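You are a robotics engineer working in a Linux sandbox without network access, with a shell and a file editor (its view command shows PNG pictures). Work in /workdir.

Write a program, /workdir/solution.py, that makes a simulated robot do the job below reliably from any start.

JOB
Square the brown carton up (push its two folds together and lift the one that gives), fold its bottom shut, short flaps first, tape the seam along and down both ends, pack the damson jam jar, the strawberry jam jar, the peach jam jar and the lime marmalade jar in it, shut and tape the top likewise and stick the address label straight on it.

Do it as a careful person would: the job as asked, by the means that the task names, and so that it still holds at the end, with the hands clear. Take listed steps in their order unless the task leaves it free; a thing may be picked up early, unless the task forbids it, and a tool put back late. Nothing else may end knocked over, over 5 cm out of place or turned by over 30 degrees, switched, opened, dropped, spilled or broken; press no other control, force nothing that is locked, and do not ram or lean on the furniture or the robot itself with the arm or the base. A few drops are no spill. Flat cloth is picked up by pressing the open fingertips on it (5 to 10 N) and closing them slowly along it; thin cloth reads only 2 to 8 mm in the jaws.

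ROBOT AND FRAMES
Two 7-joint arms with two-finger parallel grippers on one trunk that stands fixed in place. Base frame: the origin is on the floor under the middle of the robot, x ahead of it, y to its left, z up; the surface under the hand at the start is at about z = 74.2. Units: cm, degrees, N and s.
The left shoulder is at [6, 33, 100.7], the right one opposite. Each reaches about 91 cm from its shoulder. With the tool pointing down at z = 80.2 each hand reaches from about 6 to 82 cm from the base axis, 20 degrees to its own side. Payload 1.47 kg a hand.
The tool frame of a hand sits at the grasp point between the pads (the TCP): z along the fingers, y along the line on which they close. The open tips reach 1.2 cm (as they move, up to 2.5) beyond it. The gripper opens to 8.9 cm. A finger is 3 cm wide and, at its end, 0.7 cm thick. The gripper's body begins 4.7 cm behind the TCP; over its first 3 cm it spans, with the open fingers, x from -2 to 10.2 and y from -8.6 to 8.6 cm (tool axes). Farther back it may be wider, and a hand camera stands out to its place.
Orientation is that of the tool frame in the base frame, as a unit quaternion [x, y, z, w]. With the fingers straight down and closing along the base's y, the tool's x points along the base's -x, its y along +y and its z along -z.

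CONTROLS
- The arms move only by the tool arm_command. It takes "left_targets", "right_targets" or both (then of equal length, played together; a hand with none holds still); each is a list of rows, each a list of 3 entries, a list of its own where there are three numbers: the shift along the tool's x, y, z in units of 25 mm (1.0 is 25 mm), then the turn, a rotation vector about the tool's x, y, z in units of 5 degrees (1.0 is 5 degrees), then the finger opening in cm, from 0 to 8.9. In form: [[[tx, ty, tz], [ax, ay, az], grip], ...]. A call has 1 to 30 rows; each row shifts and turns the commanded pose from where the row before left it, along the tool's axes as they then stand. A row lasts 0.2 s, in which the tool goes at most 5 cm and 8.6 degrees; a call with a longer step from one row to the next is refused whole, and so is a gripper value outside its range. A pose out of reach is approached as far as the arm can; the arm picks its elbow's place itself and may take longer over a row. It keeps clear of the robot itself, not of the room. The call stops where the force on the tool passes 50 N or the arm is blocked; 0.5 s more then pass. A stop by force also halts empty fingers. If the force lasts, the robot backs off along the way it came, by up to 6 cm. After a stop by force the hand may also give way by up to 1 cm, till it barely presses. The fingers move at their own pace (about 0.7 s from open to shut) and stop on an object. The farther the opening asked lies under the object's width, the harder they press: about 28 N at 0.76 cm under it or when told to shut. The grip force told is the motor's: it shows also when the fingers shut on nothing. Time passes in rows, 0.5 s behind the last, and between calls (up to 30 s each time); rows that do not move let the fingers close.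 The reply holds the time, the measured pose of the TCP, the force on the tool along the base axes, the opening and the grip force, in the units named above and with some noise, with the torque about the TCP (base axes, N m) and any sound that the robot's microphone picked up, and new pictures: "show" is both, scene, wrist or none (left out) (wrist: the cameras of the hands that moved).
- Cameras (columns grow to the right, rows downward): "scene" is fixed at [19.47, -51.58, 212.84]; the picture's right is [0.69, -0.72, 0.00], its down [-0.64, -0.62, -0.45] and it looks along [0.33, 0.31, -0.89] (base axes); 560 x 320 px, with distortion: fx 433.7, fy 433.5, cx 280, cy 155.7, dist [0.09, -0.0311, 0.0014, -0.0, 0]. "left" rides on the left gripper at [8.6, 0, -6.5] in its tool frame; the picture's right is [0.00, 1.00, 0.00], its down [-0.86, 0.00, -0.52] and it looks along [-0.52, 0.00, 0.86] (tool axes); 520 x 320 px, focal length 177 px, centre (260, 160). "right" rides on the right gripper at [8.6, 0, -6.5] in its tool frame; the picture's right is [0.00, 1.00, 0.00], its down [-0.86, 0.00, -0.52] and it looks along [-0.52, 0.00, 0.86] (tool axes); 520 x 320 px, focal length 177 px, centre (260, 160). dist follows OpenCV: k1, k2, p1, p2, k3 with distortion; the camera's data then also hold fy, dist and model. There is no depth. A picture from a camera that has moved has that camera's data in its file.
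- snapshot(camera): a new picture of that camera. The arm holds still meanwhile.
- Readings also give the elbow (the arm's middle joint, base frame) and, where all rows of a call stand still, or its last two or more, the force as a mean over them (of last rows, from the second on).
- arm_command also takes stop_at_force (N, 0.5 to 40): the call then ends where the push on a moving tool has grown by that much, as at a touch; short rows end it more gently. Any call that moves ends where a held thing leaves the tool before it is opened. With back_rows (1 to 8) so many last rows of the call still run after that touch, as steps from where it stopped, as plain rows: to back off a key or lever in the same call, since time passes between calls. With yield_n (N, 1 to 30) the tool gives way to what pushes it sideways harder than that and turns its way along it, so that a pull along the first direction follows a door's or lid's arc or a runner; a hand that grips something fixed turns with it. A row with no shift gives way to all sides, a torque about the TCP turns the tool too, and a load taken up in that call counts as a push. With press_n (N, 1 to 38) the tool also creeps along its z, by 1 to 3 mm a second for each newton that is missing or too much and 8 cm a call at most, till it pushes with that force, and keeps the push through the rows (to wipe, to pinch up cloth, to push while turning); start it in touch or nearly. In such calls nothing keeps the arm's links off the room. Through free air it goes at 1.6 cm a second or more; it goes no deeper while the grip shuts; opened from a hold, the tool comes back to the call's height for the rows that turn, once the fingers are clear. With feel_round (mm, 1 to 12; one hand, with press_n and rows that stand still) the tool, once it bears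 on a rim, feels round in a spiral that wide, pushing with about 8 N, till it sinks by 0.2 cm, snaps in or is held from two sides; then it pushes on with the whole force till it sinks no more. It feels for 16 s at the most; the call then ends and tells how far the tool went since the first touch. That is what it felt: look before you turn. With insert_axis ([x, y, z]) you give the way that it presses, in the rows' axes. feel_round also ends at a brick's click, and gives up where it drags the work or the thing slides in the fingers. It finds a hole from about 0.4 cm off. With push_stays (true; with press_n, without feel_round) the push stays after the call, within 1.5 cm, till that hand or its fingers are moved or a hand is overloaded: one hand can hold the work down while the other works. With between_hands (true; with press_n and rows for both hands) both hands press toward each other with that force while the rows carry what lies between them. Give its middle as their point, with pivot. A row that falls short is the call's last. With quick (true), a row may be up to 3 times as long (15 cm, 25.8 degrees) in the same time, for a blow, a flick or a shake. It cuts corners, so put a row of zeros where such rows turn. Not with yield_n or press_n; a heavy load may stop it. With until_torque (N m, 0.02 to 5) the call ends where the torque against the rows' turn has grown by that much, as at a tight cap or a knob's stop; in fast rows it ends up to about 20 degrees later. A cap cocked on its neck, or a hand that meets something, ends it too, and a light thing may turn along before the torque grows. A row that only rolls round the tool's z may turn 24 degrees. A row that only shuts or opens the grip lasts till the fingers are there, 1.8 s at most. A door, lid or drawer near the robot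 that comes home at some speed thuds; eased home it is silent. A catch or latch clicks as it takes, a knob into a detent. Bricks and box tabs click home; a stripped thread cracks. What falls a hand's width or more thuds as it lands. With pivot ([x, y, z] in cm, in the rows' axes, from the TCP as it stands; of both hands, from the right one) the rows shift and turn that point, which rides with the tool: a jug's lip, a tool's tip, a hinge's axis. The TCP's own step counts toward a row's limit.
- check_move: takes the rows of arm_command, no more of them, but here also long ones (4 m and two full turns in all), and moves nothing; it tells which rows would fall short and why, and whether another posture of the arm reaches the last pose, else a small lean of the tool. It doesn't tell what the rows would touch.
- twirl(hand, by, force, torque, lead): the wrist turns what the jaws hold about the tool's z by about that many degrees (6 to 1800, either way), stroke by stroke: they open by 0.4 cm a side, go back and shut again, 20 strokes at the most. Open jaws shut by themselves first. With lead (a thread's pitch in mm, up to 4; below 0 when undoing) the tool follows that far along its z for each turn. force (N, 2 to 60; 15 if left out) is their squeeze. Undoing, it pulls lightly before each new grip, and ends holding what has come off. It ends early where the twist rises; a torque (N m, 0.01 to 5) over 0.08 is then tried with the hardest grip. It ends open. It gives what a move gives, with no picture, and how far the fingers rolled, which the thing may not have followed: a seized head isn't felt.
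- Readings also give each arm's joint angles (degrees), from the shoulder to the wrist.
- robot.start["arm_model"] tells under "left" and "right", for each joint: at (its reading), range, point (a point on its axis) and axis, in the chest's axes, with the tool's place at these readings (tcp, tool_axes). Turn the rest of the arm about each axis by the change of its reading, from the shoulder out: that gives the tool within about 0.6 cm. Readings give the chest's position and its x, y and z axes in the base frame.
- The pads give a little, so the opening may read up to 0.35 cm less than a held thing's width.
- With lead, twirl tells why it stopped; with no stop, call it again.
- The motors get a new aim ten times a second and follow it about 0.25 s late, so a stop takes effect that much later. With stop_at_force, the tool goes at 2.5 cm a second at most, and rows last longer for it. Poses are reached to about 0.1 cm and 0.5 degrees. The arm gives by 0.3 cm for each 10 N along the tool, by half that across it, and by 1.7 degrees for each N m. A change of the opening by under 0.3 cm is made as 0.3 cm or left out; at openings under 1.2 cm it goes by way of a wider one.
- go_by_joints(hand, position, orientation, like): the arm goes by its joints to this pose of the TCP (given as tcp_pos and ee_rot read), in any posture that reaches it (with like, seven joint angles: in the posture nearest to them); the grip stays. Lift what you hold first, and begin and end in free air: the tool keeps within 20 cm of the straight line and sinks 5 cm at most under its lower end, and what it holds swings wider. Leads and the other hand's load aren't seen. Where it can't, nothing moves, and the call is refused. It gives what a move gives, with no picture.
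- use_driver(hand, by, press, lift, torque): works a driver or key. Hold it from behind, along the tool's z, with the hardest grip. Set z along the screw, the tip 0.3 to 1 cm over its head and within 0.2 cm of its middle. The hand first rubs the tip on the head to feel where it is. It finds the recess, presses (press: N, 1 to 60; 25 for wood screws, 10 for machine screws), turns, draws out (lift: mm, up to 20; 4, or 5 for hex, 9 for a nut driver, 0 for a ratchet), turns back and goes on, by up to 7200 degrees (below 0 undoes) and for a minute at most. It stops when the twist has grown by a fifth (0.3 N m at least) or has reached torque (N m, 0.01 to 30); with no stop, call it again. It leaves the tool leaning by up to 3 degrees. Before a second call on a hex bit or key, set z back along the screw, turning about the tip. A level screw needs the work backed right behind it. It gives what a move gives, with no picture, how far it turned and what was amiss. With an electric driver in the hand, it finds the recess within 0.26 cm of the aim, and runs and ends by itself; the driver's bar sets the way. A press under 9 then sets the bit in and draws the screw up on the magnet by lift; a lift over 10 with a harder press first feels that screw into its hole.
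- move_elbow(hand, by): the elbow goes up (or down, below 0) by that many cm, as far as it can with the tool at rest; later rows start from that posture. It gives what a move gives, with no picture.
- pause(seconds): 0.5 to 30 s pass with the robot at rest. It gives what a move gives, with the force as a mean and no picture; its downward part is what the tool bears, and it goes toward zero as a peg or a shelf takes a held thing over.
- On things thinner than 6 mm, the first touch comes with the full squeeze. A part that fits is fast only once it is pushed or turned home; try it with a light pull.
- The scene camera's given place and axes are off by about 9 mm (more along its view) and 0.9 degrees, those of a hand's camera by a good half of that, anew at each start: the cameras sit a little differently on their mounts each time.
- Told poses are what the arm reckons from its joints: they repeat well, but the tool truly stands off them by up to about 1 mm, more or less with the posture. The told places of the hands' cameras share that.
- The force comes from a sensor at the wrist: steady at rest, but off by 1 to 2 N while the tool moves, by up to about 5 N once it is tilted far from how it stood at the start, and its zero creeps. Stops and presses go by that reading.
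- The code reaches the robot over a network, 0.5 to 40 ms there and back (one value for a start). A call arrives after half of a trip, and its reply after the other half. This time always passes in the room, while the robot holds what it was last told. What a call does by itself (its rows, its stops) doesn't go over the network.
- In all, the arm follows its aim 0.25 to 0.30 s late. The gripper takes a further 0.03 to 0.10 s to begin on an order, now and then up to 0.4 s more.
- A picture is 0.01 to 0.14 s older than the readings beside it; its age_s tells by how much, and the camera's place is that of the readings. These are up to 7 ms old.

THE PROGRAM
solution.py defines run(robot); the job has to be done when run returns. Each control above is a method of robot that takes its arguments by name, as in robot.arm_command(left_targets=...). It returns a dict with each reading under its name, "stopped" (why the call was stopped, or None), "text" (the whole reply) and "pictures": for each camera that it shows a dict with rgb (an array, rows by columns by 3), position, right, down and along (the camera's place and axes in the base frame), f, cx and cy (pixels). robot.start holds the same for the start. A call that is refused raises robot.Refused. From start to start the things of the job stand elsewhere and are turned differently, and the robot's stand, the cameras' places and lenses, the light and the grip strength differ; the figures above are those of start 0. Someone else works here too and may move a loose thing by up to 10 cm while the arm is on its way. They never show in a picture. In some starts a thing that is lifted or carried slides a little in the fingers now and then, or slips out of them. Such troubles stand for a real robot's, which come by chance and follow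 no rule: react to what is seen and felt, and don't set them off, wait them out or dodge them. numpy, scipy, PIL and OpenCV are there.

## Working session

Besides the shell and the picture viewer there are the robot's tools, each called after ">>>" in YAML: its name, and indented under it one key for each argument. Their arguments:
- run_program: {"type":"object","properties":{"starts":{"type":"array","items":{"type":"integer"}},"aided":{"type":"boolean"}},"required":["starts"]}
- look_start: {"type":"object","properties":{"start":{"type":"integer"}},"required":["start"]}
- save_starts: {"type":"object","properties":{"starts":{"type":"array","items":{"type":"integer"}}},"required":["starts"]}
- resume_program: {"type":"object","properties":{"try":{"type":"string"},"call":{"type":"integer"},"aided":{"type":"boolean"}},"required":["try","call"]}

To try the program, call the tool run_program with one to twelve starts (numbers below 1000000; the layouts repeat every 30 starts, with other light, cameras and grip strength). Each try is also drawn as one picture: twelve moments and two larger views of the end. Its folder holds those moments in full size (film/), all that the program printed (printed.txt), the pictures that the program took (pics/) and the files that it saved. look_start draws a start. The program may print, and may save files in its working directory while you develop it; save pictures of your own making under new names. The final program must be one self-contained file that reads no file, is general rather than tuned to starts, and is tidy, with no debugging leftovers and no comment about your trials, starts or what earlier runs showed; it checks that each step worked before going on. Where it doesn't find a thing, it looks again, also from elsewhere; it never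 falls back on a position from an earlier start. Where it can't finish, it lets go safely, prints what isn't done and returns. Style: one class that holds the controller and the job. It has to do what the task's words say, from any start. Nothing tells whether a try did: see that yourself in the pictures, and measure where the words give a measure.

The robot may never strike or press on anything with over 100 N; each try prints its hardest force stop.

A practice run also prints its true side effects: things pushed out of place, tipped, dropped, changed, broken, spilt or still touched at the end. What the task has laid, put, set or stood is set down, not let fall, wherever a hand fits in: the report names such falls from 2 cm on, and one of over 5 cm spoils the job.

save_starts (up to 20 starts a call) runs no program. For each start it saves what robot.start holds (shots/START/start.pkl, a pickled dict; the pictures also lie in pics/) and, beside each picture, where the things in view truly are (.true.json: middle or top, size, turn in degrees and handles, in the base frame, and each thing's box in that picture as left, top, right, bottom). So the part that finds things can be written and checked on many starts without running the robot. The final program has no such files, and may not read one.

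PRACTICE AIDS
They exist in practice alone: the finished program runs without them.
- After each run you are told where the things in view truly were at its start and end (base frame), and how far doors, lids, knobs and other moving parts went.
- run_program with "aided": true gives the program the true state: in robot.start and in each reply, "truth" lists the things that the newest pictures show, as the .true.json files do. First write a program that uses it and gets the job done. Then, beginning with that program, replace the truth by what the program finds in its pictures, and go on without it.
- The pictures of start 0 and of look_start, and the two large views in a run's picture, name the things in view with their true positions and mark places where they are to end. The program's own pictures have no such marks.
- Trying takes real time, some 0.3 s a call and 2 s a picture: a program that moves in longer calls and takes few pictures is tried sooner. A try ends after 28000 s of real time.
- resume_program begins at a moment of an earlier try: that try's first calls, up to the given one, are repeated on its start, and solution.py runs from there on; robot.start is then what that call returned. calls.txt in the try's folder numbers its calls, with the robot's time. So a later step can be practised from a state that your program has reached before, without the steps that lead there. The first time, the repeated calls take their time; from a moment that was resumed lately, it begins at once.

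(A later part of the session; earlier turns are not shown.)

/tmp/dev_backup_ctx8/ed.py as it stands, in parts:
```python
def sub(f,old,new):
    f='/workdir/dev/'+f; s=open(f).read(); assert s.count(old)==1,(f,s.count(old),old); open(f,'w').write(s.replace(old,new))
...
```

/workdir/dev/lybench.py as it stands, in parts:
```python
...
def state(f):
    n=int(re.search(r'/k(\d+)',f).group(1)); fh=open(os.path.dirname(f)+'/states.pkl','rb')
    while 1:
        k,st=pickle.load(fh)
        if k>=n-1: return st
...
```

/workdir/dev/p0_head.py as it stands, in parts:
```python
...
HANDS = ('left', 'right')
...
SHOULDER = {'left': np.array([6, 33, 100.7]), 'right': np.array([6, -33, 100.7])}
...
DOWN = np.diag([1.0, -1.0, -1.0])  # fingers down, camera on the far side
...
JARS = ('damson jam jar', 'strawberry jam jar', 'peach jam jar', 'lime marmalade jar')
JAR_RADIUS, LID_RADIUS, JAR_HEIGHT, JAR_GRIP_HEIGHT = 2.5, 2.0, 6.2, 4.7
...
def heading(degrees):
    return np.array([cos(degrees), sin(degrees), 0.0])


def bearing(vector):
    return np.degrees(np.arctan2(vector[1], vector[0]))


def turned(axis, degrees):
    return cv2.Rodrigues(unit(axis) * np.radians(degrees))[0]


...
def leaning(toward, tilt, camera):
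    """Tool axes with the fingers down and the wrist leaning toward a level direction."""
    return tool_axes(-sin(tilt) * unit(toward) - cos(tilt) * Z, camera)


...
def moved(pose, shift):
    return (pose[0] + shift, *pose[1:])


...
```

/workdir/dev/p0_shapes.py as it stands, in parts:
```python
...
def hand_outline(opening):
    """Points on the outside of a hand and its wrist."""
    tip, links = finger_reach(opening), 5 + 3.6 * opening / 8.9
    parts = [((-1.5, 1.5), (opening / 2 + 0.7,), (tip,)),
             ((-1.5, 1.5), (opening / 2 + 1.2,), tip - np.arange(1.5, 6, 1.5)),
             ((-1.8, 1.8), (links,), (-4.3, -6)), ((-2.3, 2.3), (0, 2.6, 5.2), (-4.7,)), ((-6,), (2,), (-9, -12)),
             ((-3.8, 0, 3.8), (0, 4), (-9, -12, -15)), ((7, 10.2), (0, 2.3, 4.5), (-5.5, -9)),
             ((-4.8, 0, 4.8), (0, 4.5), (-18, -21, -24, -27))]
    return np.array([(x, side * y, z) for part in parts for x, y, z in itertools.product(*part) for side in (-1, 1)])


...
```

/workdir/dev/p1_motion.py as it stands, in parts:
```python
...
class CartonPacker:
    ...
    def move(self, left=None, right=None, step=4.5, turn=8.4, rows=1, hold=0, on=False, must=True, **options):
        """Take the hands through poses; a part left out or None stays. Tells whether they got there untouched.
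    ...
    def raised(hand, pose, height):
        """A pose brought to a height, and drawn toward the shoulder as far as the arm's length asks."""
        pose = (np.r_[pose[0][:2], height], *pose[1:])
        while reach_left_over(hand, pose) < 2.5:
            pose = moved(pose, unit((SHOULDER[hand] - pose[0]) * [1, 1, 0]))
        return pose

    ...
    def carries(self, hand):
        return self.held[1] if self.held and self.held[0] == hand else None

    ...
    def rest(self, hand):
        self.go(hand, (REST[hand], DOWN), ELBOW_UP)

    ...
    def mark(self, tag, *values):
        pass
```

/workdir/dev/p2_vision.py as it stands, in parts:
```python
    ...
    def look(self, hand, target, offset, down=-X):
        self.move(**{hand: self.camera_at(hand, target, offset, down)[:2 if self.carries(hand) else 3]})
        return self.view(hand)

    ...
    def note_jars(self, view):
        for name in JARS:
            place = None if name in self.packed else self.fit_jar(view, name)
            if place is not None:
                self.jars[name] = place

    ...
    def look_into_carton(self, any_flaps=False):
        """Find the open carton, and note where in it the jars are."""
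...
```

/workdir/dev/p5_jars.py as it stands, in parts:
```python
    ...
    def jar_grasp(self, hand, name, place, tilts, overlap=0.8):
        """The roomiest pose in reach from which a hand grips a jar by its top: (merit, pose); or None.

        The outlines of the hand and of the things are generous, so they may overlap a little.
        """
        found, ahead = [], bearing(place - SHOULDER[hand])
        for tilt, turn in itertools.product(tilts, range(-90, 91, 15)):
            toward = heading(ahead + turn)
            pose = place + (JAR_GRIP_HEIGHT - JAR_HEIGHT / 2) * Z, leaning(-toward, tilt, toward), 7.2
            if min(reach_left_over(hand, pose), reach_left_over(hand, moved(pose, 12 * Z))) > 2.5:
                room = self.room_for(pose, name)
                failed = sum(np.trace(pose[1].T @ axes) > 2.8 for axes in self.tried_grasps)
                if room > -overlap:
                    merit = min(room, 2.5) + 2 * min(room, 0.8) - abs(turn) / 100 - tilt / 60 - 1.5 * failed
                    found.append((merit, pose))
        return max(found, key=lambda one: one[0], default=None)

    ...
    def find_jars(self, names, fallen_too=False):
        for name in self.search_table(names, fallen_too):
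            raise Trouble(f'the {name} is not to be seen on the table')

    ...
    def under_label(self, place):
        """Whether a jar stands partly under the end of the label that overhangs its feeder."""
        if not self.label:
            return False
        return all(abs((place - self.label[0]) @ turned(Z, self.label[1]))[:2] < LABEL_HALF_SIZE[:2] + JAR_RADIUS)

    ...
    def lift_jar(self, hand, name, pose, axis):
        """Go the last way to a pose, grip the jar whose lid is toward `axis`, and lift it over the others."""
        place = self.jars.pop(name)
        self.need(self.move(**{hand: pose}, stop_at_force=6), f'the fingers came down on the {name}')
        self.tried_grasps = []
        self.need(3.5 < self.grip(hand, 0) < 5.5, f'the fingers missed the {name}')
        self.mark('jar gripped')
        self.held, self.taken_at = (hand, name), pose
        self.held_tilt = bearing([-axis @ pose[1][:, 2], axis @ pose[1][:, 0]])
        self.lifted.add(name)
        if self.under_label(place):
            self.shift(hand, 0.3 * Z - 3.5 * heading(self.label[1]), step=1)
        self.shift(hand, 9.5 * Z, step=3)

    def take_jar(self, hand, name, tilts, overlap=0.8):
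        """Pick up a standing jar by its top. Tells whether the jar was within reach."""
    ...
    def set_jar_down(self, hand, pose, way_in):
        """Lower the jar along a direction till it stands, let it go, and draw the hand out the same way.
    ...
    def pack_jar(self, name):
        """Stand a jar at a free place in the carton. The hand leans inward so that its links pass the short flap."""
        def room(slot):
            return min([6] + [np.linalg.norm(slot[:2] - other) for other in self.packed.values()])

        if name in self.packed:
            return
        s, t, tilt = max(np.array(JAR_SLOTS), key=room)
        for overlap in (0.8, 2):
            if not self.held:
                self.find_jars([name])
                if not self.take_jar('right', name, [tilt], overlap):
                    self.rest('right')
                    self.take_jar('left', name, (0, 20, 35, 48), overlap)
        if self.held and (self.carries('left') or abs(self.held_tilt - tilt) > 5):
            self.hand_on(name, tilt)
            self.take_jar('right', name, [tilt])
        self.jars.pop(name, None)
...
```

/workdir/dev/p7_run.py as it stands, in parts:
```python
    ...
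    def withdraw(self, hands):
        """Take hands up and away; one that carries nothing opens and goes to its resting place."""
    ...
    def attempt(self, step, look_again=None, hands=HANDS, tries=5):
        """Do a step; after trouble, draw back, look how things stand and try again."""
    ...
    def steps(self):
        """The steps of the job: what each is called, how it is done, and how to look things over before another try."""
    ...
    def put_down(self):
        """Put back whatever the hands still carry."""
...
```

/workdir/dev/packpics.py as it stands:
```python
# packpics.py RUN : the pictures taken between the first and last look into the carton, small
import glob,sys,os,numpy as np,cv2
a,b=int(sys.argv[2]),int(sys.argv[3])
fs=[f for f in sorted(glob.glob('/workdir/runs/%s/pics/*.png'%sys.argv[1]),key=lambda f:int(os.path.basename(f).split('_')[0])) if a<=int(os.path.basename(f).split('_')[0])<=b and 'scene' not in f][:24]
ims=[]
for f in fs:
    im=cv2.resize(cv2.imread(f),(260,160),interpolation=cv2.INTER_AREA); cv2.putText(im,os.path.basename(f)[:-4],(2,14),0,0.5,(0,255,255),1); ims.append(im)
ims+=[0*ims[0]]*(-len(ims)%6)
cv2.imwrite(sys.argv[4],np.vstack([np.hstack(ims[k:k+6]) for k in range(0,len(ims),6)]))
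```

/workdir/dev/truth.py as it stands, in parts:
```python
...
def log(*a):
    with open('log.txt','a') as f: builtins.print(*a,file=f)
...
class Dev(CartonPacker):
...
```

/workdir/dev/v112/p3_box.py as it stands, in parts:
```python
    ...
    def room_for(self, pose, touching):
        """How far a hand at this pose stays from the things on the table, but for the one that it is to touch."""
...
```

```bash
cd /workdir && ls runs/118_start321 && ls runs/118_start321/pics | tail -80 | tr '\n' ' ' && python3 dev/packpics.py 118_start321 330 452 v/a.png; cat dev/truth.py | head -80
```

```text
calls.txt
film
film.png
pics
printed.txt
solution.py
359_right.json 359_right.png 371_right.json 371_right.png 374_left.json 374_left.png 378_left.json 378_left.png 383_right.json 383_right.png 394_right.json 394_right.png 397_left.json 397_left.png 401_left.json 401_left.png 406_right.json 406_right.png 417_right.json 417_right.png 420_left.json 420_left.png 424_left.json 424_left.png 429_right.json 429_right.png 440_right.json 440_right.png 443_left.json 443_left.png 447_left.json 447_left.png 452_right.json 452_right.png 465_right.json 465_right.png 468_right.json 468_right.png 481_right.json 481_right.png 484_left.json 484_left.png 499_right.json 499_right.png 511_right.json 511_right.png 514_left.json 514_left.png 529_right.json 529_right.png 541_right.json 541_right.png 549_right.json 549_right.png 553_left.json 553_left.png 579_right.json 579_right.png 583_right.json 583_right.png 587_right.json 587_right.png 592_right.json 592_right.png 596_right.json 596_right.png 675_right.json 675_right.png 677_right.json 677_right.png 679_right.json 679_right.png 684_left.json 684_left.png 689_left.json 689_left.png 697_right.json 697_right.png 740_right.json 740_right.png import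 builtins, pickle
REFUSED_FREE=0
np.set_printoptions(precision=2,suppress=True,linewidth=200)
def log(*a):
    with open('log.txt','a') as f: builtins.print(*a,file=f)
def r1(v): return '['+','.join('%.1f'%x for x in v)+']'
class Dev(CartonPacker):
    ncall=0; verbose=True; shots=0
    def call(s,name,**kw):
        with open('states.pkl','ab') as f: pickle.dump((s.ncall,{k:v for k,v in s.__dict__.items() if k not in('robot','reading','overview','peek','heard')}),f)
        s.ncall+=1; before={h:(s.reading[h+'_joint angles'],s.aim[h]) for h in HANDS}; r=s.logged(name,kw)
        with open('calls.pkl','ab') as f: pickle.dump(dict(n=s.ncall,name=name,kw=kw,before=before,after={k:v for k,v in r.items() if k not in('pictures','truth')}),f)
        if (r['stopped'] and 'as was asked' not in r['stopped']) or 'out of reach' in r['text']:
            log('  !!',s.ncall,(r['stopped'] or '')[:110],[l[:210] for l in r['text'].split('\n') if 'out of reach' in l],[[int(x) for x in s.reading[h+'_joint angles']] for h in HANDS])
            if s.strict and ('passed its limit' in (r['stopped'] or '') or 'blocked' in (r['stopped'] or '')): s.need(False,'hard stop')
        snd=[l for l in r['text'].split('\n') if 'ound' in l or 'heard' in l or 'microphone' in l]
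        s.heard=s.heard+[l.replace('heard: ','') for l in snd]
        return r
    def logged(s,name,kw):
        try: return super().call(name,**kw)
        except Refusal as e: s.ncall-=REFUSED_FREE; log('  !!',s.ncall,name,e); raise
    def T(s):
        T=s.reading.get('truth',[]); T=T['things'] if isinstance(T,dict) else T
        return {t['name'].replace('brown carton ',''):t for t in T}
    def mark(s,tag,*values):
        if values: return log(s.ncall,tag,*[np.round(v,2) if v is not None and not isinstance(v,str) else v for v in values])
        B=np.array([s.u,s.v,Z]); out=[s.ncall,tag]
        if tag.startswith('roll'):
            p,R=s.pose('right'); a,A,_=s.aim['right']; o=s.at(0,0,LID)
            return log(*out,'at',r1((B@(p+R@s.roller-o))[::2]),'aim',r1((B@(a+A@s.roller-o))[::2]),'F'+r1(B@s.force('right')),'LF'+r1(B@s.force('left')),*s.noises())
        for h in HANDS:
            out+=[h[0].upper()+r1(B@(s.tips(h)-s.middle)),'F'+r1(B@s.force(h)),'w%.1f'%s.opening(h),str([int(x) for x in s.reading[h+'_joint angles']]).replace(' ','')]
        if s.held==('right','tape gun') and s.roller is not None and s.opening('right')>1.5 and s.aim['right'][2]==0:
            p,R=s.pose('right'); out+=['roller'+r1(B@(p+R@s.roller-s.at(0,0,LID)))]
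        if tag in('flat','lifted'): out+=['span %.2f'%np.linalg.norm(s.tips('left')-s.tips('right'))]
        log(*out,*s.noises())
        if s.verbose and tag in s.peek: s.state()
    heard=[]
    def noises(s): h,s.heard=s.heard,[]; return h
    peek=(); strict=True
    def state(s,cam='scene'):
        s.call('snapshot',camera=cam); T=s.T(); B=np.array([s.u,s.v,Z])
        nm=lambda n:''.join(w[:2] if w in('back','bottom') else w[0] for w in n.split() if w!='flap')
        log('     ',' '.join(f"{nm(n)}={t['now']}" for n,t in T.items() if 'now' in t),'|',*[nm(n)+r1(B@(np.array(t['centre'])-s.middle)) for n,t in T.items() if n.endswith(('wall','carton')) or ' jar' in n and np.linalg.norm(np.array(t['centre'])-s.middle)<12],T.get('inside',{}).get('yaw'))
    def view(s,hand,picture=None):
        v=super().view(hand,picture)
        pickle.dump(dict(view={**v,'rgb':(v['rgb']*255).astype(np.uint8),'hsv':None},white=s.white[hand],truth=s.T(),hand=hand,pose=s.pose(hand),box=(s.middle,s.u,s.stance,s.leans),gun=s.gun,mat=s.mat),open('k%03d_%s.pkl'%(s.ncall,hand),'wb')); return v
    def fit_carton(s,view,stance,any_flaps):
        r=super().fit_carton(view,stance,any_flaps)
        if any_flaps: s.call('snapshot',camera='scene'); log('      flaps',' '.join(f"{n}={t['now']}" for n,t in s.T().items() if 'now' in t and 'flap' in n))
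        T=s.T()
        if r[0]>GOOD_FIT and 'left wall' in T and 'right wall' in T and s.stance!='flat':
            l,q=np.array(T['left wall']['centre']),np.array(T['right wall']['centre']); log('      true',r1((l+q)/2),'%.1f'%((bearing(q-l)+180)%180-180),'wall',T['left wall'].get('now'))
        return r

def resumed(robot):
    import base64; b=Dev(robot); b.__dict__.update(pickle.loads(base64.b64decode(STATE))); return b
def guarded(b,job):
    try: job()
    except Trouble as e: log('GAVE UP',repr(e))
    b.state()
```

View /workdir/v/a.png

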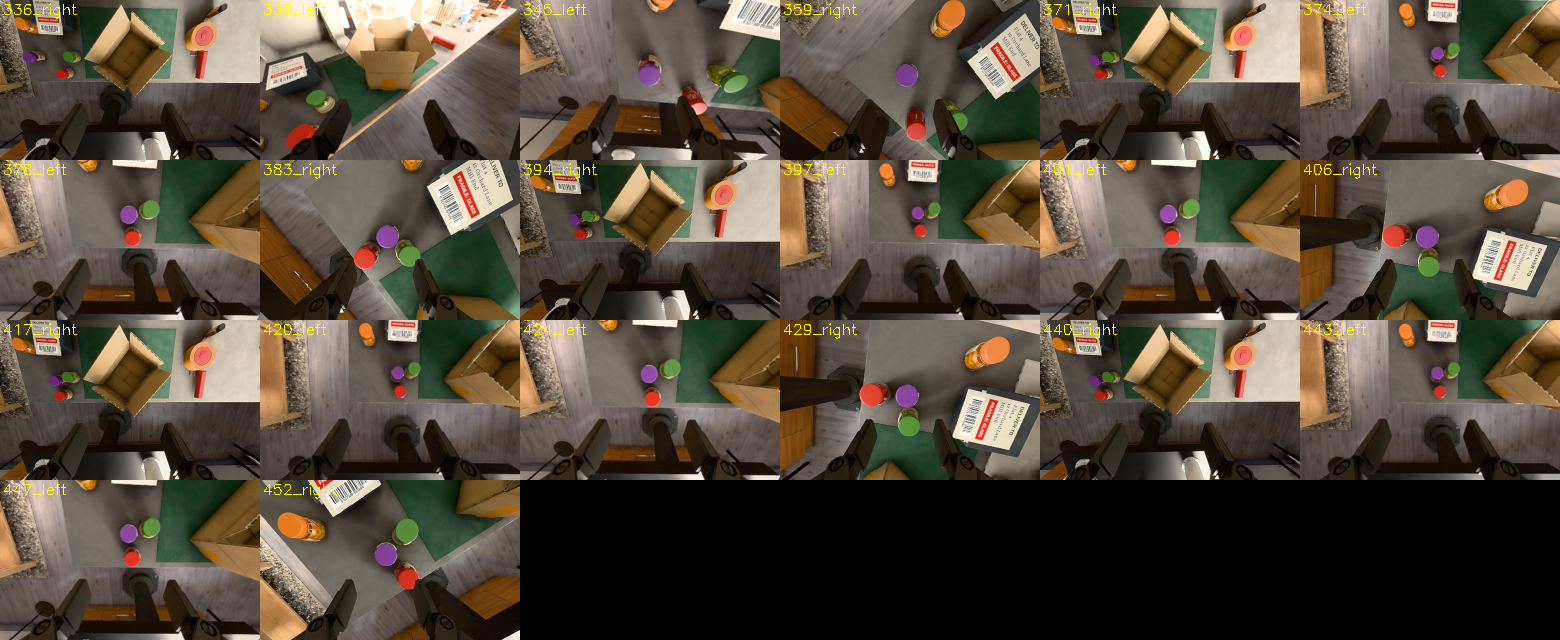

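```bash
cd /workdir && mkdir -p dev/v118 && cp dev/p[0-9]_*.py dev/v118/ && grep -n "tried_grasps\|held_tilt" dev/p*.py && cat dev/ed.py && cat dev/f.sh dev/r.sh dev/t.sh
```

```text
dev/p1_motion.py:21:        self.held = self.held_tilt = self.taken_at = self.mat = self.label = None
dev/p1_motion.py:26:        self.jars, self.lifted, self.packed, self.tried_grasps, self.sounds = {}, set(), {}, [], ''
dev/p5_jars.py:15:                failed = sum(np.trace(pose[1].T @ axes) > 2.8 for axes in self.tried_grasps)
dev/p5_jars.py:65:        self.tried_grasps = []
dev/p5_jars.py:69:        self.held_tilt = bearing([-axis @ pose[1][:, 2], axis @ pose[1][:, 0]])
dev/p5_jars.py:82:            self.tried_grasps.append(pose[1])
dev/p5_jars.py:89:            self.tried_grasps.pop()
dev/p5_jars.py:104:                failed = sum(np.trace(pose[1].T @ axes) > 2.98 for axes in self.tried_grasps)
dev/p5_jars.py:109:        self.tried_grasps.append(pose[1])
dev/p5_jars.py:157:                put = self.jar_grasp(hand, name, place, [np.clip(self.held_tilt, -22, 68)])
dev/p5_jars.py:185:        if self.held and (self.carries('left') or abs(self.held_tilt - tilt) > 5):
def sub(f,old,new):
    f='/workdir/dev/'+f; s=open(f).read(); assert s.count(old)==1,(f,s.count(old),old); open(f,'w').write(s.replace(old,new))
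def between(f,first,last,new):
    """replace from the text `first` up to (not including) the text `last` (None: end)"""
    f='/workdir/dev/'+f; s=open(f).read(); a=s.index(first); b=len(s) if last is None else s.index(last,a+1); open(f,'w').write(s[:a]+new+s[b:])
#!/bin/bash
cd /workdir; for r in runs/$1_*; do echo "== $r"; sed -n '/DONE opening/,$p' $r/log.txt | grep "SPILT\|TROUBLE\|PACKED\|FAILED\|!!\|fallen\|no place\|cannot\|worse" | grep -v "on purpose" | sed 's/ L\[.*//; s/ jam jar//; s/ marmalade jar//' | cut -c1-${2:-150}; done
#!/bin/bash
# r.sh try call xN.py : build for resume_program with the packer's state after that call
cd /workdir; python3 - "$1" "$2" > /tmp/state.py <<'P'
import pickle,sys,base64
f=open(f'/workdir/runs/{sys.argv[1]}/states.pkl','rb')
while True:
    n,d=pickle.load(f)
    if n==int(sys.argv[2]): break
print('STATE=%r'%base64.b64encode(pickle.dumps(d)))
P
dev/b.sh /tmp/state.py $3
#!/bin/bash
# troubles and milestones of the last n runs
cd /workdir; date; for R in $(ls -d runs/* | tail -${1:-1}); do echo "== $R $(grep -c DONE $R/log.txt) steps; $(tail -1 $R/calls.txt | cut -d' ' -f1-3)"; grep -E "TROUBLE|!!|label on lid" $R/log.txt | grep -v "row 1'\]" | sed -E 's/ L\[.*//; s/; the commanded pose is now the measured one//; s/out of reach, approached as far as the arm can//' | awk '{k=$0; gsub(/[-0-9.]+/,"",k); if (k!=p) print; else n++; p=k} END{if(n)print "  (+" n " alike)"}' | cut -c1-${2:-200} | head -${3:-12}; tail -1 $R/printed.txt | cut -c1-100; done
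```

```bash
cd /workdir && python3 - <<'E'
exec(open('dev/ed.py').read())
sub('p5_jars.py','''        The outlines of the hand and of the things are generous, so they may overlap a little.
        """
        found, ahead = [], bearing(place - SHOULDER[hand])
        for tilt, turn in itertools.product(tilts, range(-90, 91, 15)):
            toward = heading(ahead + turn)
            pose = place + (JAR_GRIP_HEIGHT - JAR_HEIGHT / 2) * Z, leaning(-toward, tilt, toward), 7.2
''','''        The outlines of the hand and of the things are generous, so they may overlap a little. Once the fingers
        have met something on their way, they may also take the jar off its middle.
        """
        found, ahead, asides = [], bearing(place - SHOULDER[hand]), (0, -0.9, 0.9) if self.tried_grasps else (0,)
        for tilt, turn, aside in itertools.product(tilts, range(-90, 91, 15), asides):
            toward = heading(ahead + turn)
            pose = place + aside * toward + (JAR_GRIP_HEIGHT - JAR_HEIGHT / 2) * Z, leaning(-toward, tilt, toward), 7.2
''')
sub('p5_jars.py','''                    merit = min(room, 2.5) + 2 * min(room, 0.8) - abs(turn) / 100 - tilt / 60 - 1.5 * failed
                    found.append((merit, pose))
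''','''                    merit = min(room, 2.5) + 2 * min(room, 0.8) - abs(turn) / 100 - tilt / 60
                    found.append((merit - 1.5 * failed - 1.2 * abs(aside), pose))
''')
sub('p5_jars.py','''        self.held, self.taken_at = (hand, name), pose
''','''        self.held, self.taken_at = (hand, name), pose
        self.held_aside = np.linalg.norm((place - pose[0])[:2]) > 0.4
''')
sub('p5_jars.py','''        for overlap in (0.8, 2):
''','''        for overlap in (-0.2, 0.8, 2) if self.tried_grasps else (0.8, 2):
''')
sub('p5_jars.py','''(self.carries('left') or abs(self.held_tilt - tilt) > 5)''','''(self.carries('left') or self.held_aside or abs(self.held_tilt - tilt) > 5)''')
sub('p1_motion.py','self.held = self.held_tilt = self.taken_at','self.held = self.held_tilt = self.held_aside = self.taken_at')
sub('p0_shapes.py','''    parts = [((-1.5, 1.5), (opening / 2 + 0.7,), (tip,)),''','''    parts = [((-1.5, 0, 1.5), (opening / 2 + 0.7,), (tip,)),''')
E
cat > dev/x6.py <<'E'

def crowd(b,name,others,rng):
    """practice only: stand two jars right beside a third, at right angles"""
    b.find_jars(JARS); b.rest('right')
    for n in JARS:
        if n not in b.packed:
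            v=b.look('left',b.jars[n],27*Z); b.note_jars(v)
    b.rest('left')
    c=b.jars[name].copy(); keep=dict(b.jars); plan=None
    for _ in range(60):
        a=rng.uniform(0,360); sg=rng.choice([-1,1])*rng.uniform(80,100); d=rng.uniform(5.25,5.6)
        ps=[c+d*heading(a),c+d*heading(a+sg)]
        b.jars=dict(keep); ok=True; tl=[]
        for o,p in zip(others,ps):
            t=[t for t in (0,20,35,48) if b.jar_grasp('left',o,b.jars[o],[t],0.3) and b.jar_grasp('left',o,p,[t],0.0)]
            b.jars.pop(o)
            clear=all(np.linalg.norm(p-q)>5.2 for q in b.jars.values()) and p[0]>b.mat[0]-13 and not b.under_label(p) and b.room_for((p+2*Z,DOWN,5.0),name)>-9
            if b.label: clear=clear and not all(abs((p-b.label[0]-2.6*heading(b.label[1]))@turned(Z,b.label[1]))[:2]<[9.5,9.5])
            if not t or not clear: ok=False; break
            tl.append(t[0]); b.jars[o]=p
        if ok: plan=list(zip(others,ps,tl)); break
    b.jars=dict(keep)
    if not plan: log('no place',name); return
    for o,p,t in plan:
        if not b.take_jar('left',o,[t],0.8): log('cannot take',o); return
        g=b.jar_grasp('left',o,p,[t],0.8)[1]
        b.move(left=b.raised('left',g[:2],b.pose('left')[0][2]),step=3.5,turn=6); b.move(left=moved(g[:2],7*Z)); b.move(left=moved(g[:2],3*Z))
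        b.set_jar_down('left',g,-Z); b.jars[o]=p
    b.rest('left')
    for n in JARS:
        if n not in b.packed:
            v=b.look('left',b.jars[n],27*Z); b.note_jars(v)
    b.rest('left')
    log(b.ncall,'SPILT crowd',name,[('%.1f'%np.linalg.norm(b.jars[o]-b.jars[name]),int(bearing(b.jars[o]-b.jars[name]))) for o in others])
def run(robot):
    b=Dev(robot); b.peek=('jar down',)
    for step in b.steps()[:7]:
        b.attempt(*step[1:]); b.mark('DONE '+step[0])
    rng=np.random.default_rng(int(abs(b.mat[0]*1e4)))
    for k,name in enumerate(JARS):
        if k<2:
            try: crowd(b,name,[JARS[2],JARS[3]] if k else [JARS[1],JARS[3]],rng)
            except Trouble as e:
                log('worse',e); b.put_down(); b.withdraw(HANDS)
            b.tried_grasps=[]
        try: b.attempt(functools.partial(b.pack_jar,name),functools.partial(b.recover_jar,name)); log(b.ncall,'PACKED',name)
        except Trouble as e:
            log(b.ncall,'FAILED',name,e)
            try: b.put_down(); b.withdraw(HANDS); b.look_into_carton()
            except Trouble as e: log('worse',e)
    b.withdraw(HANDS); b.state()
E
dev/b.sh dev/x6.py; grep -n "def note_jars" -A32 dev/p2_vision.py
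```

```text
281:    def note_jars(self, view):
282-        for name in JARS:
283-            place = None if name in self.packed else self.fit_jar(view, name)
284-            if place is not None:
285-                self.jars[name] = place
286-
287-    def jar_in_carton(self, view, name):
288-        """Where in the carton (s, t) a disc like a lid shows a jar's colour more vividly than all round it; or None."""
289-        grid = np.stack(np.meshgrid(np.arange(-55, 56), np.arange(-40, 41)), axis=-1) / 5
290-        pixels = np.float32(project(view, self.at(grid[..., :1], grid[..., 1:], JAR_HEIGHT - SHORT_HINGE)) - 0.5)
291-        chroma = np.float32(coloured(view, name) * view['clear'] * view['hsv'][..., 1] * view['hsv'][..., 2])
292-        radius = np.linalg.norm(grid[25:-25, 40:-40], axis=-1)
293-        disc, ring = (cv2.filter2D(cv2.remap(chroma, pixels, None, cv2.INTER_LINEAR), -1, area / area.sum())
294-                      for area in (radius < LID_RADIUS - 0.3, (radius > LID_RADIUS + 0.3) & (radius < 3)))
295-        contrast = (disc - ring) / (disc + 0.1) * (abs(grid) < [HALF_LENGTH - 2, HALF_WIDTH - 2]).all(-1)
296-        self.mark('lid ' + name, grid.reshape(-1, 2)[contrast.argmax()], contrast.max())
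297-        return grid.reshape(-1, 2)[contrast.argmax()] if contrast.max() > 0.55 else None
298-
299-    def look_into_carton(self, any_flaps=False):
300-        """Find the open carton, and note where in it the jars are."""
301-        view = self.find_carton(any_flaps=any_flaps)
302-        for name in self.lifted - set(map(self.carries, HANDS)):
303-            place = self.jar_in_carton(view, name)
304-            if place is not None:
305-                self.packed[name] = place
306-                self.jars.pop(name, None)
307-
308-    @staticmethod
309-    def stripes(view, height):
310-        """The middle and the crosswise direction of each red patch on a level that could be the label's stripe."""
311-        found = []
312-        for patch in patches(grown(coloured(view, 'red'), 2), 80)[:8]:
313-            points = on_level(view, patch, height)[:, :2]
```

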